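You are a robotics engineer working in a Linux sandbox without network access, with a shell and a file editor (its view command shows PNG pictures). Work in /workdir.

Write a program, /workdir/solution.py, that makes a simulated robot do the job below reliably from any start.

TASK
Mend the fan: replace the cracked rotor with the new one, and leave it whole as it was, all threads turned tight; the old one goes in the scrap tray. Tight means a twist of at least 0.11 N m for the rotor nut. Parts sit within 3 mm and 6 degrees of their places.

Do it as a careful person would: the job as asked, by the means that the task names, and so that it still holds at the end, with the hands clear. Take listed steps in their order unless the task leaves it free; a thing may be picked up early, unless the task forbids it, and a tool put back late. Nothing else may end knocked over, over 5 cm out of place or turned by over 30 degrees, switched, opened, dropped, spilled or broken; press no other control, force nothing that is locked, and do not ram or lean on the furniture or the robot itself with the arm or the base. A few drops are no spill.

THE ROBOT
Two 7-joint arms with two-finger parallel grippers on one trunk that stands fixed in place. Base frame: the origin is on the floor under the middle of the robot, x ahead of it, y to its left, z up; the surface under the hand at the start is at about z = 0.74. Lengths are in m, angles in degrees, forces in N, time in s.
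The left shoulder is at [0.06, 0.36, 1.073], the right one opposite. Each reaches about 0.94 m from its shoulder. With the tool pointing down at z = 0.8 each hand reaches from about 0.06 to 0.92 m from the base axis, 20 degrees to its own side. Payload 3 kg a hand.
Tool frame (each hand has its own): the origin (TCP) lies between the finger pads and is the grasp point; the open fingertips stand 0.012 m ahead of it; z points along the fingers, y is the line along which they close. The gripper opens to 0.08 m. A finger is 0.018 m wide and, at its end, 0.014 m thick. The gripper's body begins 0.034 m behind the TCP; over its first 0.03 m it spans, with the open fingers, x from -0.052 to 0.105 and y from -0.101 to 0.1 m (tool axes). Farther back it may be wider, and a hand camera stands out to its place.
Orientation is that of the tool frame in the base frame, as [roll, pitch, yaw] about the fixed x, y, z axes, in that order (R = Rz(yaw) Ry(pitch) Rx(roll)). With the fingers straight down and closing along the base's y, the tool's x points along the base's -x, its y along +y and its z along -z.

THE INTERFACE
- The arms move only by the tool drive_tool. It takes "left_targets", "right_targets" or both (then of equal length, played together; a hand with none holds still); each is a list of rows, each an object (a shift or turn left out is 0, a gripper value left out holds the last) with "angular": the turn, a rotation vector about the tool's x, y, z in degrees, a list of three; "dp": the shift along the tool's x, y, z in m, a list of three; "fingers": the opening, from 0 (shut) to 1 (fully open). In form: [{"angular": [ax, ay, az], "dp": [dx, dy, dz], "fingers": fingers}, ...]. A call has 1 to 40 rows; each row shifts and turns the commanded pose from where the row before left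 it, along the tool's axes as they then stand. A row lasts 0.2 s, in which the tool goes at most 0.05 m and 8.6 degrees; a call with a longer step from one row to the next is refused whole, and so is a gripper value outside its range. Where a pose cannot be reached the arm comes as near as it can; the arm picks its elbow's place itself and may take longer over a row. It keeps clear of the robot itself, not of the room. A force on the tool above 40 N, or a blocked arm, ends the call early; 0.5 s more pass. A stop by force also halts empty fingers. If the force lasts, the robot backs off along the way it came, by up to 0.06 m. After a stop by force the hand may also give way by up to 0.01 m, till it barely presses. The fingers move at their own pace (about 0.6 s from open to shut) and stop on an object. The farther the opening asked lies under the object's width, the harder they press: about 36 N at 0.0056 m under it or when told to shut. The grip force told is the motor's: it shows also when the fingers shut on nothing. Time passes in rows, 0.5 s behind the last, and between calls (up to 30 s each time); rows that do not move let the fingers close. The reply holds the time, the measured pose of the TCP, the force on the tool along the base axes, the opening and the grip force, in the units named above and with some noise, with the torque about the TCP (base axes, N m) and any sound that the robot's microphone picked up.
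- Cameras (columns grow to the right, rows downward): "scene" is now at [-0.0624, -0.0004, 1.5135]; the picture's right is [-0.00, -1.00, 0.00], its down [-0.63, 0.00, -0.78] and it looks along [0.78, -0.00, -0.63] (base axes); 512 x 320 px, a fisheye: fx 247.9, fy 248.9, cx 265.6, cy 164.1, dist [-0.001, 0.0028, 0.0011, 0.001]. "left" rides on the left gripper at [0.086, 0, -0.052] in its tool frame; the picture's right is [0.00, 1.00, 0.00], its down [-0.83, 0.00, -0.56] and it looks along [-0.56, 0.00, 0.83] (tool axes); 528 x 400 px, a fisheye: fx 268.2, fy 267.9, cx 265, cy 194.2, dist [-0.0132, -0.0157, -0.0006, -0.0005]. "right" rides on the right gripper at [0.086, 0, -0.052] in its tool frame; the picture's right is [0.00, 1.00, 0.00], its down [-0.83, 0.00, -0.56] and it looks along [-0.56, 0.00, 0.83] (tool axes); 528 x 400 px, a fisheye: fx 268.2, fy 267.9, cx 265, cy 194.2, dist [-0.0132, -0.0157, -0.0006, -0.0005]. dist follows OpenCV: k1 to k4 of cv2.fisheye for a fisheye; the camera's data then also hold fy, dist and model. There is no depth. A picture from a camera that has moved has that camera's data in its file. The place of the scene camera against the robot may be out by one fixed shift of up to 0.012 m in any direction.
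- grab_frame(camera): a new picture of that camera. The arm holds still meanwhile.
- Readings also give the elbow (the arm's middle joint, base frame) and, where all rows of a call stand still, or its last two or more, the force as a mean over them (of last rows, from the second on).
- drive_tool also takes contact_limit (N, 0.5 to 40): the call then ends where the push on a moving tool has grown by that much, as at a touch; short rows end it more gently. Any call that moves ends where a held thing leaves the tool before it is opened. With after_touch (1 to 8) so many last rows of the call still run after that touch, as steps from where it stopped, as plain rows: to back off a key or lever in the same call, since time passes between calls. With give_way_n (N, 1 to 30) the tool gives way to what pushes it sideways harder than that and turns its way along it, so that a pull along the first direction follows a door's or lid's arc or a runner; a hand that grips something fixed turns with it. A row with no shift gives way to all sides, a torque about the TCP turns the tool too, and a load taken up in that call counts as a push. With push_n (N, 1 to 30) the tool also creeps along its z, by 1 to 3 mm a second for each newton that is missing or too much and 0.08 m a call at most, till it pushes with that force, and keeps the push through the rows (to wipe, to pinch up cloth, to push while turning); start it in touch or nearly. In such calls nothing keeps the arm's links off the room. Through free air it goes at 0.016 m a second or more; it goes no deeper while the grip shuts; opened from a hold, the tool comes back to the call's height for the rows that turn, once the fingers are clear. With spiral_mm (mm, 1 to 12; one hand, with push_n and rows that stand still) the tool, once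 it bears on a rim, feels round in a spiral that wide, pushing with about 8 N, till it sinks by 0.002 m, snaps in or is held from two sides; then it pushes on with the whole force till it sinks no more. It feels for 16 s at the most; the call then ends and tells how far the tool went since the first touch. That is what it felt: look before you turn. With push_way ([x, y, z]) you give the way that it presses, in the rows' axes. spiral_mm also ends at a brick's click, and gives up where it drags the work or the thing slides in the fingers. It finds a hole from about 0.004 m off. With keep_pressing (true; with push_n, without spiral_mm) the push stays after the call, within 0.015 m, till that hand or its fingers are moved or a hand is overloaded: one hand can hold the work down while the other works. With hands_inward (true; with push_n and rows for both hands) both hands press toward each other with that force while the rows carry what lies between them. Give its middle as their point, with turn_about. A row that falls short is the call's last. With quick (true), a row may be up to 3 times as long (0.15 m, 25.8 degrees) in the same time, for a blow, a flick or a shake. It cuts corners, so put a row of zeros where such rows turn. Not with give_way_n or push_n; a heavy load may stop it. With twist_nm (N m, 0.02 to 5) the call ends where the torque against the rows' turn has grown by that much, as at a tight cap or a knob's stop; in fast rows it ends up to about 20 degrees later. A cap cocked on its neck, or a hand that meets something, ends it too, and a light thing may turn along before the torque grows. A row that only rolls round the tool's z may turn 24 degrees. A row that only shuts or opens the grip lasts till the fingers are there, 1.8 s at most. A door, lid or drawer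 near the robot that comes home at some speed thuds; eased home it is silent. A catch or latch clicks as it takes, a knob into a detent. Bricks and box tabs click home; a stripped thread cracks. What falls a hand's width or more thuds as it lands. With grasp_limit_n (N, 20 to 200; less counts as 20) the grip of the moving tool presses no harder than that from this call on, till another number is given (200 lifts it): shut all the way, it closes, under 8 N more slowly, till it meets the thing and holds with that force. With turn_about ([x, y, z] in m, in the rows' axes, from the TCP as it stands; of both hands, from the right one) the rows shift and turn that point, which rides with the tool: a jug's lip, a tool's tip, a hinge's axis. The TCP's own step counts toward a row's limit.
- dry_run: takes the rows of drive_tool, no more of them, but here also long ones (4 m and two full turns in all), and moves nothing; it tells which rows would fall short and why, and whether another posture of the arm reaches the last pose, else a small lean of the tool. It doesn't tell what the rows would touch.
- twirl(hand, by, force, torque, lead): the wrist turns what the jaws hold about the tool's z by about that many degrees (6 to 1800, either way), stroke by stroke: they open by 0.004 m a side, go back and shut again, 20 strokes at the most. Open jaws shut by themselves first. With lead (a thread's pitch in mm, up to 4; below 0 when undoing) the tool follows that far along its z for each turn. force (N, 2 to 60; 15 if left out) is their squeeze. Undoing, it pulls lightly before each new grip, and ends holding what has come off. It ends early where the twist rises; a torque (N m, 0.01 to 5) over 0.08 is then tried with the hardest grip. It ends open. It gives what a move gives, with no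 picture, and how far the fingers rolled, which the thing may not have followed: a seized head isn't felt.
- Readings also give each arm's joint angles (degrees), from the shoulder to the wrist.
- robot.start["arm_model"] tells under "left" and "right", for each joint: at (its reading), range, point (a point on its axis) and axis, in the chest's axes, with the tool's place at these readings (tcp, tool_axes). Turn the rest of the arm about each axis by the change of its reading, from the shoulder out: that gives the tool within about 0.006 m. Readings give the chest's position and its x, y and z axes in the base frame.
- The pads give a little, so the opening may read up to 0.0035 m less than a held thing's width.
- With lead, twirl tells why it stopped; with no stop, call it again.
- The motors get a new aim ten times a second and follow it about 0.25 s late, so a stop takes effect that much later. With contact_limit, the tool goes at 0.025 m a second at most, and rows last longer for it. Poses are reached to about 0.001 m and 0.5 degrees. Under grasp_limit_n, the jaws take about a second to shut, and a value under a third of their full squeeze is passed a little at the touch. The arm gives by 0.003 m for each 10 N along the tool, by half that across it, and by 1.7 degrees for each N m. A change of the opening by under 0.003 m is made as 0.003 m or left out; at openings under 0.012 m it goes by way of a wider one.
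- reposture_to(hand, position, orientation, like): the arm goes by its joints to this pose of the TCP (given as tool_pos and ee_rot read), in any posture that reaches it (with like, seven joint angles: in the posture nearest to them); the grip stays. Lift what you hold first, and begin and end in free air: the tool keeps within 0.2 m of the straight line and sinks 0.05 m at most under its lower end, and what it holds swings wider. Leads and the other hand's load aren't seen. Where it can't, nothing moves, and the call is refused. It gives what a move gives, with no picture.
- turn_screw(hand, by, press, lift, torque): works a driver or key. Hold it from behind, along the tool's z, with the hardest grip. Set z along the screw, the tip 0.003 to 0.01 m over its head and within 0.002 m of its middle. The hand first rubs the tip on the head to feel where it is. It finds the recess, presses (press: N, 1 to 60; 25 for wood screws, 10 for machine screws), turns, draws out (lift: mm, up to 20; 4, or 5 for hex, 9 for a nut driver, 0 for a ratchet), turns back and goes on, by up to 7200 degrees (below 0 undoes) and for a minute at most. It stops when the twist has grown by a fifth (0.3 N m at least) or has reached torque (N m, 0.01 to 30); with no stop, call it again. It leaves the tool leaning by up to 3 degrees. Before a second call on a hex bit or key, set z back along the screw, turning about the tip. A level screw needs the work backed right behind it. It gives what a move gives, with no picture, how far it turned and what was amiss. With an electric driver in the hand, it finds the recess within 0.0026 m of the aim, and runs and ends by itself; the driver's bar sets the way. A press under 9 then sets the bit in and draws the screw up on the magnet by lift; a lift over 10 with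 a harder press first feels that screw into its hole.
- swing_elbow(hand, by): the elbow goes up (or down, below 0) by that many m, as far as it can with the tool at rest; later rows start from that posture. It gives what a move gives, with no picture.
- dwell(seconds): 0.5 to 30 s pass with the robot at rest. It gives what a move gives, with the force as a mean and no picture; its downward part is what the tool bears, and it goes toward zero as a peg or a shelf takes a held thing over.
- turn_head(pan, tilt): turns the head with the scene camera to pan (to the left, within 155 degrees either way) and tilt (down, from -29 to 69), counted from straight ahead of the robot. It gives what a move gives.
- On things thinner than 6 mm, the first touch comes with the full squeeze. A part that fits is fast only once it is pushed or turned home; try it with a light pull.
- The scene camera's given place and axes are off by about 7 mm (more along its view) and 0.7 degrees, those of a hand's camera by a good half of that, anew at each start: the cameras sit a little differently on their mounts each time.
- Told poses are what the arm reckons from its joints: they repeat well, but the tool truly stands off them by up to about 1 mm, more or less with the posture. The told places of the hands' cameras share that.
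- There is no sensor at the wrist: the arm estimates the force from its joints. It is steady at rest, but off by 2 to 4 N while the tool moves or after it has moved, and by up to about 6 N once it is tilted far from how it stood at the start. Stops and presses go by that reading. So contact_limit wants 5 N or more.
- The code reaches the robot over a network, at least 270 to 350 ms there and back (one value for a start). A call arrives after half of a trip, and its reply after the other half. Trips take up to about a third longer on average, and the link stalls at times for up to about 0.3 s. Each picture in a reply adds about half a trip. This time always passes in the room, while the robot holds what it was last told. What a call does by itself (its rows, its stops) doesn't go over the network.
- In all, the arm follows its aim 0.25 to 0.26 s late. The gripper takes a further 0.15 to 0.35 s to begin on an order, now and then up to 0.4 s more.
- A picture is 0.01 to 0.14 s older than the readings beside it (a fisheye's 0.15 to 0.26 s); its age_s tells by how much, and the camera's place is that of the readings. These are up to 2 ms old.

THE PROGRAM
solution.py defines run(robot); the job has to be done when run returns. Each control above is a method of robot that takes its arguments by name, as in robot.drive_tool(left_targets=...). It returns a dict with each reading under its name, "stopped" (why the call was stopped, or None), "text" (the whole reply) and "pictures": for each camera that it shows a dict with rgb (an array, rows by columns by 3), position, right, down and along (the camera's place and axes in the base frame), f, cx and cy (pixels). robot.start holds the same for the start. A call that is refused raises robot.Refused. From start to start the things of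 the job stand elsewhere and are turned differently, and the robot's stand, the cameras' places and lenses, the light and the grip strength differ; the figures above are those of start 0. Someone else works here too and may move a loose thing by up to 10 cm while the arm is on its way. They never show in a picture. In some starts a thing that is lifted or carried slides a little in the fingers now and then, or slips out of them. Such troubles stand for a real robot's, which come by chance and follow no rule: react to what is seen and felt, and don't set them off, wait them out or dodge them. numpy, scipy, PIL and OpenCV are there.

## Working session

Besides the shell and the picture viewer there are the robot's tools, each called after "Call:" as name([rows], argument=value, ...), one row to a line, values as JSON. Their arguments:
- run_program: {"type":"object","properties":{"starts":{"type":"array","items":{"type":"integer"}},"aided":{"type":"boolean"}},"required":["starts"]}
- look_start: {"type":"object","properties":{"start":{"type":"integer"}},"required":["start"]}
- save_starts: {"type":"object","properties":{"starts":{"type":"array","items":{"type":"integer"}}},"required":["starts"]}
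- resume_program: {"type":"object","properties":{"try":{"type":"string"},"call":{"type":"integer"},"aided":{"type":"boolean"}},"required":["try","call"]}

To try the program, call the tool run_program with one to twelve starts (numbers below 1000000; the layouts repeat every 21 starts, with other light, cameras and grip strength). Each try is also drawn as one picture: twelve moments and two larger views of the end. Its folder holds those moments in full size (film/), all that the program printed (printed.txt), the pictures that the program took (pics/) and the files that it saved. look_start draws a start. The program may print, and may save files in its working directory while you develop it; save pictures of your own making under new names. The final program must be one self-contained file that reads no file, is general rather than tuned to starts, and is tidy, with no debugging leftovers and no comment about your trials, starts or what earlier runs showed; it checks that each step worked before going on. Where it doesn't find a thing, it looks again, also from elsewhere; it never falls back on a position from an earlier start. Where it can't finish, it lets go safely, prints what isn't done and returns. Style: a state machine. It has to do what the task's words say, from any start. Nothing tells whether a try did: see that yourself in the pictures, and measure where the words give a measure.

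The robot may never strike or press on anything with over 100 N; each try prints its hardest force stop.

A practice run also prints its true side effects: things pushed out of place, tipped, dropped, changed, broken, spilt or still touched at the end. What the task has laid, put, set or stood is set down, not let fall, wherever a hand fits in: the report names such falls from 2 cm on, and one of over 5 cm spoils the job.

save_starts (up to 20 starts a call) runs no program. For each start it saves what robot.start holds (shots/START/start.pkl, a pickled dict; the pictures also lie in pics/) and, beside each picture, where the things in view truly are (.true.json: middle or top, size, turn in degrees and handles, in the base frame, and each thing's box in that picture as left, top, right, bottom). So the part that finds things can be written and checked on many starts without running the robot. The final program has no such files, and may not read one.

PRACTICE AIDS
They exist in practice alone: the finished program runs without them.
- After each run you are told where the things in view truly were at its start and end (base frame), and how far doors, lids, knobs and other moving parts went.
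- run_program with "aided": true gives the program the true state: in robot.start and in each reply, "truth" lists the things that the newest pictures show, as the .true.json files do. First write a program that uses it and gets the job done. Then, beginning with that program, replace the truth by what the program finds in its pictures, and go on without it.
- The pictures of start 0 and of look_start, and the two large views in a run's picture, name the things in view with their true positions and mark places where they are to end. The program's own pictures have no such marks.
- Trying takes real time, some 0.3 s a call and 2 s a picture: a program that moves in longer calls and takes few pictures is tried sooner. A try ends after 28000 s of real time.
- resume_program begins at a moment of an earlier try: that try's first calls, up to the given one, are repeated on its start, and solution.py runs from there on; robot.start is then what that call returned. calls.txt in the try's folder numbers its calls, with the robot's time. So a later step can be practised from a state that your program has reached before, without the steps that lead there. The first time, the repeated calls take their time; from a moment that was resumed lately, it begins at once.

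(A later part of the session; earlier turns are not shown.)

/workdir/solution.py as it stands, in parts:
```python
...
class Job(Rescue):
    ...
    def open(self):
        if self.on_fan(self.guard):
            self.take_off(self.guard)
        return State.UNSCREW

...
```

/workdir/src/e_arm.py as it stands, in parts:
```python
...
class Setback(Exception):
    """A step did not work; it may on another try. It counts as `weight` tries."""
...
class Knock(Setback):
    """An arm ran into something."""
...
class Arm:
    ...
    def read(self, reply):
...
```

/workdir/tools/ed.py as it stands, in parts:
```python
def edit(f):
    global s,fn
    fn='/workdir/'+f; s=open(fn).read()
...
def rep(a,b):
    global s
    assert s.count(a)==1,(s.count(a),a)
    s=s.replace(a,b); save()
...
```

```bash
cd /workdir; grep -n "Loss" src/*.py; grep -n "is lost" src/*.py; cat tools/build.sh; wc -l src/*.py
```

```text
src/e_arm.py:13:class Loss(Setback):
src/g_rescue.py:37:        raise Setback(f'the {part.name} is lost')
#!/bin/bash
# build.sh [dev [STOP [snapfile]]]
cd /workdir; cat src/[a-z]_*.py > solution.py
if [ "$1" = dev ]; then
  echo "STOP = '$2'" >> solution.py; echo "SNAP = '$( [ -n "$3" ] && cat $3 )'" >> solution.py; cat dev/hooks.py >> solution.py
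  [ -n "$EXTRA" ] && cat $EXTRA >> solution.py
fi
python3 -c "import solution" && wc -l solution.py
   86 src/a_geometry.py
  126 src/b_shapes.py
  309 src/c_vision.py
  179 src/d_reach.py
  205 src/e_arm.py
  444 src/f_bench.py
  130 src/g_rescue.py
  252 src/h_job.py
 1731 total
```

```bash
cd /workdir; cat src/e_arm.py
```

```text
# ---------------------------------------------------------------- the arms

class Setback(Exception):
    """A step did not work; it may on another try. It counts as `weight` tries."""
    weight = 1


class Knock(Setback):
    """An arm ran into something."""
    weight = 3


class Loss(Setback):
    """A part is nowhere to be seen on the table."""
    weight = 4


class Arm:
    """One arm: its readings, the pose that it was last sent to, and what it holds."""

    def __init__(self, robot, side):
        self.robot, self.side = robot, side
        self.mount = self.load = self.hold = self.held_width = None
        self.snapped = False
        self.read(robot.start)
        self.aim = self.pose

    def read(self, reply):
        def own(name):
            return reply[f'{self.side}_{name}']
        self.pose = Pose(own('tool_pos'), Rotation.from_euler('xyz', own('ee_rot'), degrees=True).as_matrix())
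        self.force, self.torque = np.array(own('force')), own('moment')[2]
        self.opening, self.squeeze, self.roll = own('opening'), own('grasp_force'), own('joint angles')[6]
        self.stopped, self.text = reply.get('stopped') or '', reply.get('text') or ''
        self.snapped |= 'snap' in self.text

    def play(self, rows, **limits):
        """Drive the rows; True if all of them ran."""
        for first in range(0, len(rows), 40):
            self.read(self.robot.drive_tool(**{f'{self.side}_targets': rows[first:first + 40]}, **limits))
            if self.stopped or 'out of reach' in self.text:
                return False
        return True

    def rows(self, targets, step):
        poses = [self.aim] + route(self.side, self.aim, targets, step, roll=self.roll)
        changes = [before.inverse() @ after for before, after in zip(poses, poses[1:])]
        return [{'dp': change.p.tolist(), 'angular': Rotation.from_matrix(change.R).as_rotvec(degrees=True).tolist()}
                for change in changes]

    def can_go(self, *targets):
        rows = self.rows(targets, 0.04)
        return len(rows) <= 40 and 'fall short' not in self.robot.dry_run(**{f'{self.side}_targets': rows})['text']

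    def grips(self, width):
        return abs(self.opening - width) < 0.0035

    def mind_load(self):
        part = self.load
        if part is None:
            return
        part.pose = self.pose @ self.hold
        if self.opening < self.held_width - 0.004:
            part.astray, self.load, self.aim = True, None, self.pose
            raise Setback(f'the {part.name} slipped out of the fingers')

    def halted(self):
        reason = self.stopped or 'out of reach'
        self.read(self.robot.dwell(seconds=0.8))
        self.aim = self.pose
        self.mind_load()
        knocked = 'force' in reason or 'blocked' in reason
        raise (Knock if knocked else Setback)(f'the {self.side} arm stopped: {reason}')

    def move(self, *targets, width=None, step=0.04, still=0):
        rows = self.rows(targets, step)
        if width is not None:
            rows[len(rows) // 2]['fingers'] = width / 0.08
        if not self.play(rows + [{}] * still):
            self.halted()
        self.aim = targets[-1]
        self.mind_load()

    def within_reach(self, pose):
        posture = Posture(self.side, pose.p, pose.R)
        return pose + unit((SHOULDER[self.side] - pose.p) * [1, 1, 0]) * 1.1 * max(0, posture.span - 0.7)

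    def safe_height(self, target):
        """A height at which the hand clears everything on the table on its way to a pose."""
        return CRUISE + 0.15 * (1 + max(self.aim.R[2, 2], target.R[2, 2]))

    def follow(self, way, width=None, step=0.04, still=2):
        """Go through the poses, and go on from where the hand is if it has fallen short of the last."""
        self.move(*way, width=width, step=step, still=still)
        if still and np.linalg.norm(self.pose.p - self.aim.p) > 0.0035:
            self.aim = self.pose

    def travel(self, target, width=None, still=2):
        """Go to a pose, by way of a safe height unless it is close by."""
        near = apart(self.aim.p, target.p) < 0.015 and np.trace(self.aim.R.T @ target.R) > 2.95
        overhead = [self.within_reach(pose.at(max(pose.p[2], self.safe_height(target)))) for pose in (self.aim, target)]
        self.follow([target] if near else [*overhead, target], width, still=still)

    def settle(self, target):
        """Go to a nearby pose, taking out the level error that the readings show."""
        for _ in range(4):
            self.aim = self.aim + 0.6 * (self.pose.p - self.aim.p)
            self.feel(target, limit=10, step=0.005)
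            if apart(self.pose.p, target.p) < 0.0006:
                break

    def feel(self, target, limit=6, step=0.002):
        """Move straight toward a pose till something is touched; True if something was."""
        if self.play(self.rows([target], step), contact_limit=limit):
            self.aim = target
        elif 'as much as was asked' in self.stopped:
            way = unit(target.p - self.aim.p)
            self.aim = self.aim + way * (way @ (self.pose.p - self.aim.p))
        else:
            self.halted()
        self.mind_load()
        return bool(self.stopped)

    def stretch_to(self, target):
        """Feel toward a pose, and go on if the arm has fallen short of it without touching anything."""
        for _ in range(4):
            if self.feel(target) or np.linalg.norm(self.pose.p - target.p) < 0.0035:
                break
            self.aim = self.pose

    def sink(self, z, beyond=0.0, step=0.002):
        """Go down to height z, or up to `beyond` lower, yielding to side pushes; gives how far above z it ends."""
        for _ in range(5):
            before = self.pose.p[2]
            if not self.feel(self.aim.at(z - beyond), step=step):
                break
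            if self.pose.p[2] < z + 0.002 or self.pose.p[2] > before - 0.0007:
                break
            self.move(self.aim + 1.5 * (self.pose.p - self.aim.p) * [1, 1, 0])
        return self.pose.p[2] - z

    def seek(self):
        """Feel round in a spiral till the load slips on."""
        self.play([{}] * 10, push_n=8, spiral_mm=3)
        self.aim = self.pose
        self.mind_load()

    def bear_down(self, target, force, stride):
        """Touch down at about a pose, and press straight down till the force is reached or something snaps home."""
        idle, self.snapped = self.force, False
        if not self.feel(target + UP * -0.012, limit=7):
            raise Setback(f'the {self.side} hand met nothing to press on')
        for _ in range(8):
            push = self.force - idle
            if push[2] > force - 2 or self.snapped:
                break
            self.move(self.aim + [*push[:2] * 0.0002, max(-stride, (push[2] - force) * 0.0005)], step=0.0015)

    def jaws(self, width):
        self.play([{'fingers': width / 0.08}])

    def take(self, part):
        self.load, self.hold, self.held_width = part, self.pose.inverse() @ part.pose, self.opening
        self.hold.p[1] -= self.hold(UP * part.kind.height / 2)[1]

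    def check_hold(self, slack=GRIPPED + SLID):
        """See how the load sits in the fingers."""
        hold, match, _ = fit([self.look().in_tool_frame()], self.load.kind.shape, self.hold, slack)
        if match > 0.4:
            self.hold = hold
        self.mind_load()

    def release(self, margin=0.012, away=UP * 0.03):
        self.mind_load()
        self.load = None
        self.jaws(min(0.08, self.opening + margin))
        self.move(self.aim + away, step=0.015)

    def twirl(self, by, force, **options):
        self.load, lead = None, math.copysign(THREAD_PITCH_MM, by)
        self.read(self.robot.twirl(hand=self.side, by=by, force=force, lead=lead, **options))
        self.aim = self.pose

    def look(self):
        return View(self.robot.grab_frame(camera=self.side)['pictures'][self.side], self.pose, self.opening, self.mount)

    def look_at(self, point, z=CRUISE + 0.02, turn=0):
        yaw = outward(self.side, point) + turn
        self.travel(self.within_reach(Pose(point - polar(0.025, yaw), attitude(yaw)).at(z)), width=0.08)
        return self.look()

    def look_round(self, point, z=CRUISE + 0.01):
        return [self.look_at(point, z + rise, turn * SIGN[self.side])
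                for turn, rise in ((75, 0), (-10, 0.05), (-95, -0.01), (-180, 0.02))]

    def calibrate(self, thing):
        """Find how the camera sits on the hand, by looking at one thing from all round."""
        views = self.look_round(thing.pose.p)
        pose, match, mount = find_mount(views, thing.kind, thing.pose)
        if match < 0.6:
            raise Setback(f'the views of the {thing.name} do not agree')
        thing.pose, self.mount = pose, mount
        return views
```

```bash
cd /workdir; cat src/g_rescue.py src/h_job.py
```

```text
# ---------------------------------------------------------------- fallen parts

MIDDLE_LEAN = -12  # close over the table, the hand can lean farther with its camera on top


class Rescue(Bench):
    """The ways to get back a part that has slipped out of the fingers."""

    def recover(self):
        for part in self.things:
            for _ in range(5):
                if part.astray:
                    self.spot(self.use(self.left).look_at(self.fan.pose.p), self.fan, 0.04)
                    self.search(part)
                    part.astray = not self.stands_properly(part)
                if part.astray:
                    self.stand_up(part)
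            if part.astray:
                raise Setback(f'the {part.name} does not stand upright')

    def sighted_arms(self):
        return [arm for arm in (self.left, self.right) if arm.mount]

    def nearer_arm(self, point):
        return self.use(min(self.sighted_arms(), key=lambda arm: apart(point, SHOULDER[arm.side])))

    def search(self, part):
        """Look from all round at where a part fell, then at other places, and at last at the part from close by."""
        places = [part.pose.p, *self.lookouts(self.left, self.right)]
        for place in sorted(places, key=lambda place: apart(place, places[0])):
            views = self.nearer_arm(place).look_round(place, CRUISE + 0.04)
            if self.spot_tumbled(views, part, place, 0.25):
                views = self.close_views(self.nearer_arm(part.pose.p), part)
                if self.spot_tumbled(views, part, part.pose.p, 0.025):
                    return
        part.pose = Pose(places[0])
        raise Setback(f'the {part.name} is lost')

    def spot_tumbled(self, views, part, near, radius):
        """Look in the views for a part that rests, any way up, on the table or on something on it."""
        def rests(pose):
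            points = pose(part.kind.hull)
            return clearance(np.column_stack([points, np.zeros(len(points))]), self.obstacles(part)) < 0.018

        return self.claim(part, filter(rests, find_tumbled(views, part.kind, near, radius)))

    def close_views(self, arm, part):
        views = []
        top = part.pose(part.kind.hull)[:, 2].max()
        for quarter in (75, -15, -105, -180):
            yaw = outward(arm.side, part.pose.p) + quarter * SIGN[arm.side]
            poses = [Pose(part.pose.p - polar(0.015, yaw + turn), attitude(yaw + turn)).at(top + rise)
                     for rise in np.arange(0.025 + part.kind.radius / 3, 0.25, 0.025) for turn in (0, -25, 25)]
            room = self.finger_room(poses, [0.08] * len(poses), part)
            free = np.isfinite(self.costs(arm, poses, part)) & (room > 0.012)
            if free.any():
                arm.travel(poses[free.argmax()], width=0.08)
            views.append(arm.look() if free.any() else arm.look_at(part.pose.p, turn=quarter * SIGN[arm.side] / 2))
        return views

    def finger_room(self, poses, openings, part):
        balls = [[(*pose((0, side * (opening / 2 + y), z)), 0.009)
                  for side in (-1, 1) for y, z in ((0.007, 0.003), (0.013, -0.016))]
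                 for pose, opening in zip(poses, openings)]
        return clearance(np.array(balls), self.obstacles(part))

    def stands_properly(self, part):
        """Whether a part stands upright on the table, in the tray or on its seat."""
        pose, seat = part.pose, self.place_of(part)
        if apart(pose.p, seat.p) < 0.003:
            z, play = seat.p[2], 0.01 if part is self.nut else 0.003
        else:
            z, play = TRAY_FLOOR if apart(pose.p, self.tray.pose.p) < 0.08 else TABLE, 0.003
        if pose.tilt > (25 if part.kind.small else 4) or abs(pose.p[2] - z) > play:
            return False
        part.pose = upright(pose.p, z, pose.yaw)
        return True

    @staticmethod
    def tumbled_grips(kind, pose):
        """Grips on a part that lies anyhow: the tool's pose, the width held, and how far it is from the usual grip."""
        frame = spin(bearing(pose.R[:, 2])) @ rotation([0, pose.tilt, 0])
        across = [(frame @ attitude(yaw, lean), kind.width, abs(lean - MIDDLE_LEAN * kind.small))
                  for yaw in ALL_ROUND for lean in range(-180, 180, 6)]
        if kind.small:
            endwise = [(attitude(bearing(pose.R[:, 2]) + turn, lean), kind.height - 0.001, 200)
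                       for turn in (-90, 90) for lean in LEANS if abs(pose.tilt - 90) < 20]
            floor = max(TABLE, pose(kind.hull)[:, 2].min())
            return [(Pose(pose(UP * 0.0095), R).at(floor + lift + tip_depth(R)), width, skew + 2000 * lift)
                    for R, width, skew in across + endwise if R[2, 2] < -0.6 and abs(R[2, 1]) < 0.1
                    for lift in np.linspace(0.002, kind.radius - 0.002, 3)]
        grips = [(Pose(pose(UP * (kind.grip - 0.012 + tip_depth(frame.T @ R))), R), width, skew)
                 for R, width, skew in across if R[2, 2] < -0.6 and skew < 40]
        by_ear = [(pose @ Pose(point, attitude(bearing(point), -skew, roll)), width, 100 + skew)
                  for point, width in kind.ears for skew in range(0, 181, 6) for roll in (0, 180)]
        return grips + [grip for grip in by_ear if grip[0].R[2, 2] < -0.4]

    def stand_up(self, part):
        """Pick a part up as it lies, and set it on the table as nearly upright as the hand allows."""
        choices = self.tumbled_grips(part.kind, part.pose)
        if not choices:
            raise Setback(f'the {part.name} offers no grip')
        grips, widths, skews = zip(*choices)
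        room = self.finger_room(grips, np.add(widths, 0.012), part)
        cramped = np.where(room > -0.003, -3000 * np.minimum(room, 0.004), np.inf)
        costs = {arm: 0.3 * self.costs(arm, grips, part, barely=True) + skews + cramped for arm in self.sighted_arms()}
        arm = min(costs, key=lambda arm: costs[arm].min() + 60 * apart(part.pose.p, SHOULDER[arm.side]))
        if not np.isfinite(costs[arm].min()):
            return self.uncover(part)
        grip, width = grips[costs[arm].argmin()], widths[costs[arm].argmin()]
        self.use(arm).travel(grip + 0.035 * unit(UP - grip.R[2, 1] * grip.R[:, 1]), width=width + 0.012)
        arm.stretch_to(grip)
        self.grasp(arm, part, width)
        arm.take(part)
        if arm.feel(arm.aim + UP * 0.05, limit=9, step=0.004):
            arm.release()
            raise Setback(f'the {part.name} is caught')
        arm.check_hold()
        self.park(arm)

    def uncover(self, part):
        """Take away what keeps the fingers from a part: the rotor if it lies in the fan, or else the fan."""
        if self.on_table(part):
            self.make_way(part)
        elif self.topmost() in (self.old, self.new):
            self.take_off(self.topmost())
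        else:
            raise Setback(f'the fingers cannot get at the {part.name}')


# ---------------------------------------------------------------- the job

class State(Enum):
    """The steps of the job, in their order."""
    SURVEY = 'find the fan, the new rotor and the scrap tray'
    FETCH = 'bring the new rotor within reach'
    UNCLIP = 'pull the clips off'
    OPEN = 'lift the guard off'
    UNSCREW = 'take the nut off'
    REMOVE = 'take the cracked rotor off'
    MOUNT = 'put the new rotor on'
    SCREW = 'turn the nut on tight'
    CLOSE = 'put the guard back'
    CLIP = 'press the clips home'
    SCRAP = 'lay the cracked rotor in the scrap tray'
    DONE = 'done'


class Job(Rescue):
    """A state machine: each state has a method of its name, which gives the next state or raises Setback."""

    TRIES = 8

    def survey(self):
        left_view, right_view = self.left.look(), self.right.look()
        self.note_bare_table(left_view)
        self.note_bare_table(right_view)
        self.spot(left_view, self.fan, 0.5, TABLE)
        self.calibrate(self.left, self.fan)
        self.fan_home.pose = self.fan.pose
        for thing in (self.tray, self.new):
            if not self.spot(right_view, thing, 0.5, TABLE):
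                self.locate(self.right, thing)
        for thing in (self.fan, self.tray, self.new):
            self.bare |= np.linalg.norm(self.cells - thing.pose.p * [1, 1, 0], axis=-1) < thing.kind.radius + 0.01
        for part in (self.guard, self.nut, self.old, *self.clips):
            part.pose = self.place_of(part)
        self.clips.sort(key=lambda clip: -apart(clip.pose.p, SHOULDER['left']))
        return State.FETCH

    def fetch(self):
        self.locate(self.handiest(self.new) or self.left, self.new)
        self.ferry(self.new, self.left)
        self.put_fan_back()
        self.calibrate(self.right, self.new)
        return State.UNCLIP

    def unclip(self):
        for clip in filter(self.on_fan, self.clips):
            self.take_off(clip)
        return State.OPEN

    def open(self):
        if self.on_fan(self.guard):
            self.take_off(self.guard)
        return State.UNSCREW

    def centre_on_nut(self):
        """Bring the open fingers round the nut on the shaft; gives how far it stands above its seat."""
        arm, nut = self.left, self.nut
        R = attitude(outward('left', self.fan.pose.p))
        if apart(arm.aim.p, self.fan.pose.p) > 0.004:
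            self.locate(arm, self.fan)
            arm.travel(Pose(self.place_of(nut).p + UP * 0.05, R), width=0.046, still=0)
        arm.move(Pose(arm.aim.p, R), still=2)
        view = arm.look()
        self.follow_fan(view)
        place = self.place_of(nut)
        fits = [fit([view], NUT.shape, place + UP * rise, THREADED) for rise in (0, 0.004, 0.008)]
        nut.pose, match, _ = max(fits, key=lambda result: result[1])
        if match < 0.35:
            nut.astray = True
            raise Setback('the nut is not on the shaft')
        arm.settle(Pose(nut.pose.p + UP * NUT.grip, R))
        return nut.pose.p[2] - place.p[2]

    def unscrew(self):
        arm = self.left
        for by, force in [(-20, 50)] + [(-1100, 20)] * 6:
            if self.on_table(self.nut):
                return State.REMOVE
            self.centre_on_nut()
            arm.twirl(by, force)
            if 'come off' in arm.stopped and arm.grips(NUT.width):
                self.nut.pose = Pose(arm.pose.p - UP * NUT.grip)
                arm.take(self.nut)
                arm.move(arm.aim + UP * 0.02, step=0.004)
                self.park(arm)
        raise Setback('the nut did not come off')

    def remove(self):
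        left, right, old = self.left, self.right, self.old
        self.locate(left, old)
        if not self.on_table(old):
            old.seat = self.new.seat = Pose(old.seat.p, spin(old.pose.yaw - self.fan.pose.yaw))
            if self.grip_on(right, old, old.pose.p + polar(0.005, 45), self.tray_leans()):
                self.lay_in_tray()
            else:
                self.obtain(left, old)
                self.park(left)
        return State.MOUNT

    def mount(self):
        arm = self.left
        self.locate(arm, self.fan)
        self.obtain(arm, self.new)
        self.thread_on(self.new, SHAFT_TOP, [self.place_of(self.new).yaw + turn for turn in (0, 120, 240)])
        arm.release()
        self.follow_fan(self.locate(arm, self.new))
        return State.MOUNT if self.on_table(self.new) else State.SCREW

    def screw(self):
        arm = self.left
        if self.on_table(self.new):
            return State.MOUNT
        if self.on_table(self.nut):
            self.locate(arm, self.fan)
            self.obtain(arm, self.nut)
            self.thread_on(self.nut, SHAFT_TOP, ALL_ROUND, short=0.0078)
            arm.twirl(720, 15)
        for _ in range(8):
            self.centre_on_nut()
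            arm.twirl(1000, 15, torque=1.5 * TIGHT)
            if 'twist' in arm.stopped and self.centre_on_nut() < 0.0015 and self.tighten():
                arm.move(arm.aim + UP * 0.03, step=0.015)
                return State.CLOSE
        raise Setback('the nut did not come tight')

    def tighten(self):
        """Turn the seated nut a little further with a hard grip; True if it holds against that."""
        arm = self.left
        self.grasp(arm, self.nut)
        idle, twists = arm.torque, []
        for _ in range(8):
            arm.move(arm.aim @ Pose(R=spin(1.7)), still=2)
            twists.append(arm.torque)
        arm.jaws(0.046)
        return np.percentile(twists, 75) - (idle + arm.torque) / 2 > 1.2 * TIGHT

    def close(self):
        arm = self.left
        if self.on_table(self.guard):
            self.locate(arm, self.fan)
            self.clear_round_fan()
            self.obtain(arm, self.guard, turns=(-60, 60))
            self.thread_on(self.guard, STUD_TOP, [self.fan.pose.yaw])
            arm.release()
        self.locate(arm, self.guard)
        if self.on_table(self.guard):
            raise Setback('the guard is not on the fan')
        self.fan.kind = SHUT_FAN
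        return State.CLIP

    def clip(self):
        if self.fan.kind is OPEN_FAN:
            return State.CLOSE
        for clip in self.clips:
            if not clip.done:
                self.push_on(clip)
        self.locate(self.left, self.fan)
        self.put_fan_back()
        return State.SCRAP

    def push_on(self, clip):
        """Set a clip on its stud and press it home."""
        arm = self.left
        self.locate(arm, self.fan)
        place = self.place_of(clip).p
        yaws = [bearing(place - self.fan.pose.p) + turn for turn in (0, -9, 9, -18, 18, 180, 171, 189, 162, 198)]
        leans = self.leans_at(arm, clip, place, yaws)
        if not leans:
            self.put_fan_back()
            raise Setback('a stud is out of reach')
        R = self.grip_on(arm, clip, place, leans, yaws).R
        arm.snapped = False
        if self.on_table(clip):
            self.obtain(arm, clip, leans)
            turn = clip.pose.yaw - bearing(-arm.pose.R[:, 0])
            self.thread_on(clip, STUD_TOP, [yaw + turn for yaw in yaws], short=0.001)
            arm.release(margin=0.011)
        self.locate(arm, clip)
        if self.on_table(clip):
            raise Setback('a clip is not on its stud')
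        clip.done = arm.snapped or self.press_home(clip.pose.p, R)
        if not clip.done:
            self.pull_off(clip)
            raise Setback('a clip did not snap home')

    def press_home(self, place, R):
        """Press on a clip with the shut fingertips; True if it snapped."""
        arm = self.left
        edge = (np.clip(-0.05 * R[2, 0], -0.007, 0.007), 0, 0.012)
        touch = Pose(place + UP * CLIP.height - R @ edge, R)
        arm.travel(touch + UP * 0.01, width=0, still=5)
        arm.bear_down(touch, 34, stride=0.004)
        arm.move(touch + UP * 0.012, step=0.004)
        return arm.snapped

    def tray_leans(self):
        return self.leans_at(self.right, self.old, self.tray.pose.p + (0.005, 0, 0))

    def lay_in_tray(self):
        arm = self.right
        self.locate(arm, self.tray)
        self.obtain(arm, self.old, self.tray_leans())
        tool = self.placing(arm, self.tray.pose.p, TRAY_FLOOR)
        if tool is None:
            raise Setback('the scrap tray is out of reach')
        self.set_down(arm, tool)
        self.old.done = True

    def scrap(self):
        arm, old, tray = self.right, self.old, self.tray
        if not old.done:
            self.ferry(old, arm, self.tray_leans())
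            self.lay_in_tray()
        old.done = self.spot(self.locate(arm, tray), old, 0.02) and apart(old.pose.p, tray.pose.p) < 0.02
        if not old.done:
            raise Setback('the cracked rotor does not lie in the tray')
        return State.DONE

    def withdraw(self):
        """Set down whatever is held, and take both hands away."""
        for step in (self.free_hands, self.put_fan_back, lambda: self.use(self.left), lambda: self.use(self.right)):
            try:
                step()
            except self.setbacks as setback:
                print(f'While withdrawing: {setback}.')

    def run(self, state=State.SURVEY):
        tries = dict.fromkeys(State, 0)
        while state is not State.DONE and tries[state] < self.TRIES:
            tries[state] += 1
            try:
                self.free_hands()
                self.recover()
                state = getattr(self, state.name.lower())()
            except self.setbacks as setback:
                print(f'While trying to {state.value}: {setback}.')
                tries[state] += getattr(setback, 'weight', 1) - 1
        self.withdraw()
        steps = list(State)
        undone = [step.value for step in steps[steps.index(state):-1]]
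        if undone:
            print('Not done: ' + '; '.join(undone) + '.')
        else:
            print('The fan is mended and the cracked rotor is in the tray.')


def run(robot):
    Job(robot).run()
```

```bash
cd /workdir; grep -n "Knock" src/*.py; python3 - <<'E'
exec(open('tools/ed.py').read())
edit('src/e_arm.py')
rep('''class Knock(Setback):
    """An arm ran into something."""
    weight = 3


class Loss(Setback):
    """A part is nowhere to be seen on the table."""
    weight = 4
''','''class Mishap(Setback):
    """An arm ran into something, or a part is nowhere to be seen."""
    weight = 3
''')
rep('(Knock if knocked else Setback)','(Mishap if knocked else Setback)')
edit('src/g_rescue.py')
rep("raise Setback(f'the {part.name} is lost')","raise Mishap(f'the {part.name} is lost')")
E
grep -n "Knock\|Mishap" src/*.py; tools/build.sh; awk 'length>120' solution.py | wc -l; python3 -m pyflakes solution.py 2>&1 | head; cat src/f_bench.py
```

```text
src/e_arm.py:8:class Knock(Setback):
src/e_arm.py:73:        raise (Knock if knocked else Setback)(f'the {self.side} arm stopped: {reason}')
src/e_arm.py:8:class Mishap(Setback):
src/e_arm.py:68:        raise (Mishap if knocked else Setback)(f'the {self.side} arm stopped: {reason}')
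src/g_rescue.py:37:        raise Mishap(f'the {part.name} is lost')
1726 solution.py
0
python3.13: No module named pyflakes
# ---------------------------------------------------------------- handling things

@dataclass(eq=False)
class Thing:
    name: str
    kind: Kind
    seat: Pose = None      # where it belongs, in the fan's frame
    pose: Pose = None      # where it was last seen or held
    astray: bool = False   # it may have fallen, and lie any way up
    done: bool = False     # it has been put where it is to stay

    def seen_at(self, pose):
        """Take a new pose, turned to the look-alike that is nearest to the old one."""
        if self.pose and self.kind.period:
            change = pose.yaw - self.pose.yaw
            pose = Pose(pose.p, pose.R @ spin(wrap(change, self.kind.period) - change))
        self.pose = pose


ALL_ROUND = range(0, 360, 15)
LEANS = (0, *(sign * lean for lean in (3, 6, 9, 12, 15, 18, 24, 30, 36, 42, 48) for sign in (1, -1)))
MILD_LEANS = [lean for lean in LEANS if abs(lean) <= 30]
# Where parts had best wait, counted from the fan, so that none is carried over another.
BERTHS = {CLIP: (0.1, 0.46, 0), NUT: (0.1, 0.28, 0), GUARD: (-0.08, 0.29, 0),
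          OLD_ROTOR: (-0.12, -0.22, 0), NEW_ROTOR: (-0.12, -0.22, 0)}
# Places to look from for a missing thing, counted from the fan.
LOOKOUTS = {'left': [(-0.1, 0.15), (-0.1, -0.12), (0.0, 0.25), (-0.1, 0.42)],
            'right': [(-0.1, -0.35), (-0.12, -0.1), (0.02, -0.32), (-0.1, -0.52)]}


class Bench:
    """The things on the table, and the ways to find, pick up, set down and fit them."""

    CELL = 0.005

    def __init__(self, robot):
        self.setbacks = Setback, robot.Refused
        self.left, self.right = Arm(robot, 'left'), Arm(robot, 'right')
        self.fan, self.tray = Thing('fan', SHUT_FAN), Thing('scrap tray', TRAY)
        self.clips = [Thing('clip', CLIP, Pose(stud + UP * CLIP_SEAT)) for stud in STUDS]
        self.guard = Thing('guard', GUARD, Pose(UP * GUARD_SEAT))
        self.nut = Thing('nut', NUT, Pose(UP * NUT_SEAT))
        self.old = Thing('cracked rotor', OLD_ROTOR, Pose(UP * ROTOR_SEAT))
        self.new = Thing('new rotor', NEW_ROTOR, Pose(UP * ROTOR_SEAT))
        self.things = [self.fan, self.tray, self.guard, self.nut, self.old, self.new, *self.clips]
        self.shaft = Thing('shaft', SHAFT, Pose(UP * ROTOR_SEAT))
        self.fan_home = Thing('place of the fan', SHUT_FAN)
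        self.cells = grid((0.7, 0.15), 0.7, self.CELL)
        self.bare = np.zeros(self.cells.shape[:2], bool)

    def use(self, arm):
        """Clear the other arm out of the way."""
        other = self.right if arm is self.left else self.left
        if other.aim is not REST[other.side]:
            other.travel(REST[other.side], still=0)
        return arm

    def place_of(self, part):
        return self.fan.pose @ part.seat

    def on_table(self, thing):
        return thing.pose is not None and thing.pose.p[2] < TABLE + 0.05

    def on_fan(self, thing):
        return thing.pose is not None and not (thing.astray or self.on_table(thing))

    def others(self, part):
        return [thing for thing in self.things if thing is not part and self.on_table(thing)]

    def where(self, thing):
        """A thing's pose; a part that sits on the fan has gone along with it."""
        return self.place_of(thing) if self.on_fan(thing) else thing.pose

    def obstacles(self, part):
        others = [thing for thing in self.things if thing is not part and thing.pose]
        return [column for thing in others for column in thing.kind.columns(self.where(thing))]

    def note_bare_table(self, view):
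        self.bare |= cv2.blur(view.from_above('wood', self.cells, TABLE)[0], (3, 3)) > 0.6

    def claim(self, thing, poses):
        """Give a thing the first of the poses that is not a look-alike's; True if there is one."""
        twins = [other for other in self.things if other.kind is thing.kind and other is not thing and not other.astray]
        middle = UP * thing.kind.height / 2
        taken = [(self.where(twin)(middle), 0.014) for twin in twins]
        if thing is self.nut:
            taken.append((self.guard.pose.p, 0.1))
        for pose in poses:
            if all(np.linalg.norm(pose(middle) - point) > radius for point, radius in taken):
                thing.seen_at(pose)
                return True
        return False

    def spot(self, view, thing, radius, z=None):
        """Look in a view for a thing standing within radius of where it was; True if it is there."""
        expected = thing.pose or Pose(view.tool.p)
        expected = upright(expected.p, z or expected.p[2], expected.yaw)
        return self.claim(thing, [pose.at(expected.p[2]) for pose in find(view, thing.kind, expected, radius)])

    def lookouts(self, *arms):
        centre = self.fan.pose.p if self.fan.pose else WITHIN_BOTH + (0.12, 0, 0)
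        return [centre + (x, y, 0) for arm in arms for x, y in LOOKOUTS[arm.side]]

    def locate(self, arm, thing):
        """Look from two sides for a thing where it was, and then from other places over the table."""
        self.use(arm)
        thing.pose = self.where(thing)
        lookouts = (arm.look_at(place, CRUISE + 0.08) for place in self.lookouts(arm))
        while True:
            for turn in (0, -70) if thing.pose else ():
                view = arm.look_at(thing.pose.p, turn=turn * SIGN[arm.side])
                self.note_bare_table(view)
                if self.spot(view, thing, 0.02) or self.spot(view, thing, 0.2, TABLE):
                    return view
            if not any(self.spot(view, thing, 0.45, TABLE) for view in lookouts):
                thing.astray = thing.seat is not None and thing.pose is not None
                raise Setback(f'the {thing.name} is not to be seen')

    def calibrate(self, arm, thing):
        if arm.mount is None:
            self.locate(arm, thing)
            for view in arm.calibrate(thing):
                self.note_bare_table(view)

    def follow_fan(self, view):
        pose, match, _ = fit([view], self.fan.kind.shape, self.fan.pose, STANDING)
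        if match > 0.5:
            self.fan.pose = pose
        return match > 0.5

    def costs(self, arm, poses, part, barely=False):
        """How awkward each tool pose is for handling a part; infinite if out of reach or obstructed."""
        stand = postures(arm.side, poses)
        balls = stand.balls(forearm_radius=0.075)[:, :-2]
        room = clearance(balls, self.obstacles(part))
        overhang = (balls[..., 0] + balls[..., 3]).max(axis=1) - stand.p[:, 0]
        lean = np.degrees(np.arccos(np.clip(-stand.R[:, 2, 2], -1, 1)))
        stretch = np.maximum(stand.span - 0.698, 0)
        cost = lean + 0.02 * np.abs(stand.roll) + 30 * overhang + 1500 * stretch - 400 * np.minimum(room, 0.025)
        above = Posture(arm.side, stand.p + UP * 0.05, stand.R)
        overhead = Posture(arm.side, stand.p * [1, 1, 0] + UP * (CRUISE + 0.05), stand.R)
        reached = stand.reachable(barely) & above.reachable(barely) & overhead.rolls_from(stand)
        return np.where(reached & (room > (0.003 if barely else 0.006)), cost, np.inf)

    def easiest(self, arm, poses, part, barely=False):
        costs = self.costs(arm, poses, part, barely) if poses else []
        return poses[np.argmin(costs)] if np.isfinite(costs).any() else None

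    def grip_on(self, arm, part, point, leans=(0,), yaws=ALL_ROUND):
        """The easiest grip on a part that stands at a point, or None."""
        turns = [attitude(yaw, lean) for lean in leans for yaw in yaws]
        return self.easiest(arm, [Pose(point + UP * (part.kind.grip - 0.012 + tip_depth(R)), R) for R in turns], part)

    def leans_at(self, arm, part, point, yaws=ALL_ROUND):
        """The leans of the hand with which it can stand a part at a point."""
        return [lean for lean in MILD_LEANS if self.grip_on(arm, part, point, [lean], yaws)]

    def obtain(self, arm, part, leans=(0,), turns=ALL_ROUND):
        """Pick a part up with the hand at one of the given turns from it; if need be, move it nearer first."""
        for _ in range(3):
            self.locate(arm, part)
            grip = self.grip_on(arm, part, part.pose.p, leans, [part.pose.yaw + turn for turn in turns])
            if grip:
                return self.pick(arm, part, grip)
            self.ferry(part, arm, leans)
        raise Setback(f'the {part.name} is out of reach')

    def handiest(self, part):
        """The arm that can grip a part with the least lean, or None."""
        grips = {arm: self.grip_on(arm, part, part.pose.p, LEANS) for arm in (self.left, self.right)}
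        return min(filter(grips.get, grips), key=lambda arm: grips[arm].R[2, 2], default=None)

    def ferry(self, part, taker, leans=(0,)):
        """Move a part to where an arm can take it, unless it lies there already."""
        if not self.grip_on(taker, part, part.pose.p, leans):
            self.shift(part)

    def shift(self, part):
        """Pick a part off the table with whichever arm can, and park it anew."""
        if not self.handiest(part):
            self.make_way(part)
        arm = self.handiest(part) or self.left
        self.calibrate(arm, part)
        self.locate(arm, part)
        grip = self.grip_on(arm, part, part.pose.p, LEANS)
        if not grip:
            raise Setback(f'the {part.name} is out of reach')
        self.pick(arm, part, grip)
        self.park(arm)

    def pick(self, arm, part, grip):
        expected = part.pose.p
        arm.travel(grip + UP * 0.04, width=part.kind.width + 0.022)
        if not self.spot(arm.look(), part, 0.015):
            raise Setback(f'the {part.name} is no longer where it was')
        grip = grip + (part.pose.p - expected)
        arm.settle(grip + UP * 0.02)
        if arm.sink(grip.p[2], step=0.004) > 0.003:
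            part.astray = True
            raise Setback(f'the fingers did not get round the {part.name}')
        self.grasp(arm, part)
        arm.take(part)
        arm.check_hold(GRIPPED)
        arm.move(arm.aim + UP * (0.02 if self.on_table(part) else 0.045), step=0.005)
        away = (part.pose.p - self.fan.pose.p) * [1, 1, 0]
        overlap = part.kind.radius + self.fan.kind.radius - np.linalg.norm(away)
        if expected[2] < TABLE + 0.01 and overlap > 0:
            arm.move(arm.within_reach(arm.aim + unit(away) * overlap), step=0.01)

    def grasp(self, arm, part, width=None):
        width = width or part.kind.width
        arm.jaws(0)
        if not arm.grips(width):
            arm.jaws(width + 0.012)
            part.astray = True
            raise Setback(f'the fingers missed the {part.name}')

    def lowest_height(self, arm, tool, ceiling):
        """How low the hand and its load may pass a place."""
        heights = np.arange(ceiling, TABLE, -0.005)
        stand = postures(arm.side, [tool.at(z) for z in heights])
        load = stand.p[:, None] + arm.hold(arm.load.kind.hull[::3]) @ tool.R.T
        balls = np.concatenate([stand.balls(forearm_radius=0.075), np.pad(load, ((0, 0), (0, 0), (0, 1)))], axis=1)
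        free = (clearance(balls, self.obstacles(arm.load)) > 0.022) & (load[..., 2].min(axis=1) > TABLE + 0.055)
        return heights[np.logical_and.accumulate(free) & stand.reachable(barely=True)].min(initial=ceiling)

    def carry(self, arm, target):
        """Take the load to a pose slowly, and no higher than need be, so that a fall would do the least harm."""
        track = [arm.aim, *route(arm.side, arm.aim, [target], step=0.007, swing=5.0, roll=arm.roll)]
        least = np.array([self.lowest_height(arm, tool, arm.safe_height(target)) for tool in track])
        least[[0, -1]] = np.maximum(least[[0, -1]], (arm.aim.p[2], target.p[2]))
        arch = np.minimum(np.maximum.accumulate(least), np.maximum.accumulate(least[::-1])[::-1])
        rows = np.arange(len(track))
        heights = (arch - DESCENT * np.abs(rows[:, None] - rows)).max(axis=1)
        arm.follow([*(arm.within_reach(tool.at(z)) for tool, z in zip(track, heights)), target], step=0.014)

    def propped(self, arm, tilt):
        """The tool pose that has the load touch down at the origin, tilted so that the hand leans less."""
        tool = arm.hold.inverse()
        turn = Pose(R=rotation(tilt * unit(np.cross(UP, tool.R @ (0.01, 0, 1)))))
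        return turn @ tool + UP * -turn(arm.load.kind.hull)[:, 2].min()

    def placing(self, arm, point, z, yaws=ALL_ROUND, tilt=0):
        """The easiest tool pose that puts the load at a point, or None; laid flat, its top points to the arm."""
        tool = self.propped(arm, tilt)
        if tilt == 90 and arm.load.kind.small:
            yaws = outward(arm.side, point) - bearing((tool @ arm.hold).R[:, 2]) + np.arange(150, 211, 15)
        return self.easiest(arm, [upright(point, z, yaw) @ tool for yaw in yaws], arm.load, barely=True)

    def free_spots(self, part, near, ease=1.0):
        """Places on the bare table with room for a part, the nearest to a point first; `ease` scales the margins."""
        bare = cv2.morphologyEx(self.bare.astype(np.uint8), cv2.MORPH_CLOSE, np.ones((7, 7), np.uint8))
        room = cv2.distanceTransform(bare, cv2.DIST_L2, 5)[::4, ::4] * self.CELL
        border = 0.105 if part.kind.small else part.kind.radius + 0.012
        spots = self.cells[::4, ::4][room > ease * border] + UP * TABLE
        for thing in self.others(part) + [self.fan_home] * (part is not self.fan):
            least = max(part.kind.radius + thing.kind.radius + ease * 0.015, 0.058)
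            spots = spots[np.linalg.norm((spots - thing.pose.p)[:, :2], axis=1) > least]
        return spots[np.linalg.norm((spots - near)[:, :2], axis=1).argsort()]

    def park(self, arm):
        """Set the load down on the table, if possible where the arm that needs it next can take it up again."""
        part = arm.load
        takers = (self.right, self.left) if part is self.old else (self.left, self.right)
        tilts = [tilt for tilt in range(0, 181, 10)
                 if abs(self.propped(arm, tilt).R[2, 1]) < 0.15 and not part.kind.topples(tilt)]
        for ease, tilt, taker, reach in itertools.product((1.0, 0.5), tilts, takers, (0.74, 0.82)):
            handy = [spot for spot in self.free_spots(part, self.fan.pose.p + BERTHS[part.kind], ease)
                     if max(apart(spot, SHOULDER[one.side]) for one in (arm, taker)) < reach]
            for spot in handy[:150]:
                tool = self.placing(arm, spot, TABLE, tilt=tilt)
                if tool and self.grip_on(taker, part, spot + polar(0.01, outward(taker.side, spot))):
                    return self.set_down(arm, tool, tilt)
        raise Setback(f'there is no room for the {part.name}')

    def set_down(self, arm, tool, tilt=0):
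        part, place = arm.load, tool @ self.propped(arm, tilt).inverse()
        self.carry(arm, tool + UP * 0.035)
        arm.check_hold()
        tool = place @ self.propped(arm, tilt)
        arm.feel(tool + UP * 0.008, step=0.004)
        if arm.sink(tool.p[2], beyond=0.012, step=0.0015) > 0.007:
            arm.move(tool + UP * 0.05, step=0.01)
            self.bare &= np.linalg.norm((self.cells - place.p)[..., :2], axis=-1) > 0.03
            raise Setback(f'the {part.name} met something on its way down')
        backward = unit(np.maximum(-tool.R[:, 2], (-1, -1, 0.1)))
        arm.release(away=(0.02 + part.kind.radius) * backward if tilt and not part.kind.small else UP * 0.03)
        part.pose, part.astray = upright(part.pose.p, place.p[2], part.pose.yaw), part.astray or tilt > 0

    def free_hands(self):
        """Set down what is carried, and let go of anything else."""
        for arm in (self.right, self.left):
            if arm.load:
                self.park(self.use(arm))
            elif arm.squeeze > 5 and arm.opening > 0.001:
                arm.release()

    def reach_round(self, clip):
        """Put the left fingers round a clip; gives the right hand's way to just over the guard."""
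        left, columns = self.left, SHUT_FAN.columns(self.fan.pose)
        for grip, holds in plan_pulls(self.fan.pose.p, clip.pose.p, columns):
            left.travel(grip + UP * 0.045, width=CLIP.width + 0.011, still=1)
            left.aim = left.pose
            if left.feel(grip, step=0.004) and left.pose.p[2] > grip.p[2] + 0.003:
                raise Setback('the fingers did not get round a clip')
            for hold in holds:
                way = plan_approach(grip, hold + UP * 0.01, columns)
                if self.right.can_go(*way, hold):
                    return way
        centre = self.fan.pose.p
        for spot in self.free_spots(self.fan, centre + 0.035 * unit(WITHIN_BOTH - centre))[:1]:
            self.carry_fan(Pose(spot, self.fan.pose.R))
        raise Setback('the fan stood too far off for both hands')

    def pull_off(self, clip):
        """Pull a clip off its stud while the right hand holds the fan down."""
        left, right = self.left, self.right
        self.locate(left, self.fan)
        clip.pose = self.place_of(clip)
        far, near, hover = self.reach_round(clip)
        self.grasp(left, clip)
        grip, hold = left.aim, left.pose.inverse() @ clip.pose
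        try:
            right.move(far, near, width=0)
            right.move(hover, step=0.015, still=1)
            right.bear_down(hover + UP * -0.01, 28, stride=0.008)
            for rise in (0.012, 0.004, 0.004):
                left.move(left.aim + UP * rise, step=0.001)
                if left.grips(CLIP.width) and left.pose.p[2] > left.aim.p[2] - 0.002:
                    clip.pose = left.pose @ hold
                    left.take(clip)
                    return
            raise Setback('a clip did not come off')
        finally:
            if not left.load:
                left.move(grip if left.grips(CLIP.width) else left.aim, step=0.003)
                left.jaws(CLIP.width + 0.011)
            if apart(right.aim.p, hover.p) < 0.03:
                right.move(hover, step=0.005)
                right.move(near, far, REST['right'])

    def take_off(self, part):
        """Take a clip, the guard or a rotor off the fan, and park it."""
        arm, part.done = self.left, False
        if part.kind is CLIP:
            self.pull_off(part)
        elif part is self.guard:
            self.fan.kind = OPEN_FAN
            self.obtain(arm, part, turns=(-60, 60, 180))
        else:
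            if part is self.old and self.grip_on(self.right, part, self.where(part).p, MILD_LEANS):
                arm = self.right
            self.obtain(arm, part, MILD_LEANS)
        self.park(arm)

    def topmost(self):
        return next(filter(self.on_fan, (*self.clips, self.guard, self.nut, self.new, self.old)), self.shaft)

    def fan_handle(self):
        """The part by which the fan can be lifted, or None while something sits loosely on it."""
        if all(map(self.on_fan, self.clips)):
            return self.guard
        return self.topmost() if self.topmost() in (self.nut, self.shaft) else None

    def carry_fan(self, place):
        """Lift the fan just clear of the table and set it down at a place; pushed from above, it would tip."""
        arm, handle = self.left, self.fan_handle()
        self.locate(arm, self.fan)
        yaws = bearing(place.p - self.fan.pose.p) + np.array([-90, 90])
        grip = handle and self.grip_on(arm, handle, self.place_of(handle).p, yaws=yaws)
        if grip is None:
            raise Setback('the fan offers no firm grip')
        arm.travel(grip + UP * 0.03, width=handle.kind.width + 0.022, still=0)
        arm.feel(grip, step=0.004)
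        self.grasp(arm, handle)
        there = place @ self.fan.pose.inverse() @ grip
        arm.move(grip + UP * 0.009, step=0.002)
        arm.move(there + UP * 0.009, step=0.005)
        arm.move(there, step=0.002)
        arm.release()
        self.fan.pose = place
        self.locate(arm, self.fan)

    def place_aside(self, part):
        """The nearest place for the fan at which it does not keep the left hand from a part."""
        here = self.fan.pose
        for spot in self.free_spots(self.fan, here.p)[:250] if apart(part.pose.p, here.p) < 0.25 else ():
            self.fan.pose = here + (spot - here.p) * 0.8
            grip = self.grip_on(self.left, part, part.pose.at(TABLE).p, LEANS)
            self.fan.pose = here
            if grip and apart(spot, SHOULDER['left']) < 0.76 and apart(spot, here.p) > 0.02:
                return Pose(spot, here.R)
        raise Setback(f'the {part.name} is out of reach')

    def make_way(self, part):
        """Move the fan aside, so that a part behind it or under it can be reached."""
        place, loose = self.place_aside(part), not self.fan_handle()
        while not self.fan_handle():
            self.take_off(self.topmost())
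            place = self.place_aside(part)
        self.carry_fan(place)
        if loose:
            raise Setback(f'loose parts had to come off, to move the fan away from the {part.name}')

    def clear_round_fan(self):
        """Take away what lies too close to the fan or on its place, and put the fan back there."""
        for part in filter(self.on_table, (self.guard, self.old, *self.clips)):
            distance = min(apart(part.pose.p, fan.pose.p) for fan in (self.fan, self.fan_home))
            if distance < part.kind.radius + self.fan.kind.radius + 0.005:
                self.shift(part)
        self.put_fan_back()

    def put_fan_back(self):
        home, now = self.fan_home.pose, self.fan.pose
        if home and self.fan_handle() and (apart(home.p, now.p) > 0.02 or abs(wrap(home.yaw - now.yaw)) > 12):
            self.carry_fan(home)

    def thread_on(self, part, top, yaws, short=0.0):
        """Lower the held part over the shaft or studs that end at `top`, to `short` above its seat.

        A deep fit is found by feeling round; a shallow one by trying again a little to each side.
        """
        arm, place = self.left, self.place_of(part)
        rise = top - part.seat.p[2]
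        tool = self.placing(arm, place.p, place.p[2], yaws)
        if tool is None:
            raise Setback(f'the place for the {part.name} is out of reach')
        place = upright(place.p, place.p[2], (tool @ arm.hold).yaw)
        self.carry(arm, tool + UP * (rise + 0.03))
        shallow = rise - short < 0.005
        for offset in (np.zeros(3), *ring(0.0016, 0, 6 if shallow else 0)):
            arm.check_hold(SLID)
            tool = place @ arm.hold.inverse() + offset
            home = tool.p[2] + short
            arm.settle(tool + UP * (rise + 0.003))
            if arm.sink(home, beyond=0.012) > 0.0035 and not shallow:
                arm.seek()
            if -0.007 < arm.pose.p[2] - home < (0.0018 if shallow else 0.0035):
                return
            arm.move(arm.aim.at(tool.p[2] + rise + 0.03), step=0.005, still=2)
        part.astray = True
        raise Setback(f'the {part.name} did not come to its seat')
```

```bash
cd /workdir; python3 tools/fake.py 0 4 6 2>&1 | tail -8; rm -rf /tmp/src_041; cp -r src /tmp/src_041; cp solution.py /tmp/solution_041.py; grep -c "truth" solution.py
```

```text
   r new rotor [-0.11 -0.22] ;dry 22    l clip [0.05 0.44] ;dry 20    l clip [0.03 0.5 ] ;dry 26    l clip [0.07 0.38] ;   l guard [-0.07  0.28] ;   l nut [0.07 0.32] ;   r cracked rotor [ 0.1 -0.4] ;The fan is mended and the cracked rotor is in the tray.
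   calls 201 rows 2178 cpu 16
4 [0.71 0.25] [0.896, 0.136, 0.754]
   l new rotor [-0.11 -0.18] ;dry 24    l clip [0.03 0.4 ] ;dry 25    l clip [-0.01  0.46] ;dry 28    l clip [0.05 0.34] ;   l guard [-0.07  0.28] ;   l nut [0.03 0.18] ;   l cracked rotor [-0.11 -0.34] ;   r cracked rotor [ 0.09 -0.4 ] ;The fan is mended and the cracked rotor is in the tray.
   calls 226 rows 2323 cpu 13
6 [0.76 0.1 ] [0.695, -0.092, 0.754]
dry 31    l clip [0.02 0.43] ;dry 22    l clip [0.   0.49] ;dry 26    l clip [0.02 0.37] ;   l guard [-0.08  0.27] ;   l nut [0.02 0.17] ;   r cracked rotor [ 0.09 -0.4 ] ;The fan is mended and the cracked rotor is in the tray.
   calls 191 rows 2132 cpu 13
0
```

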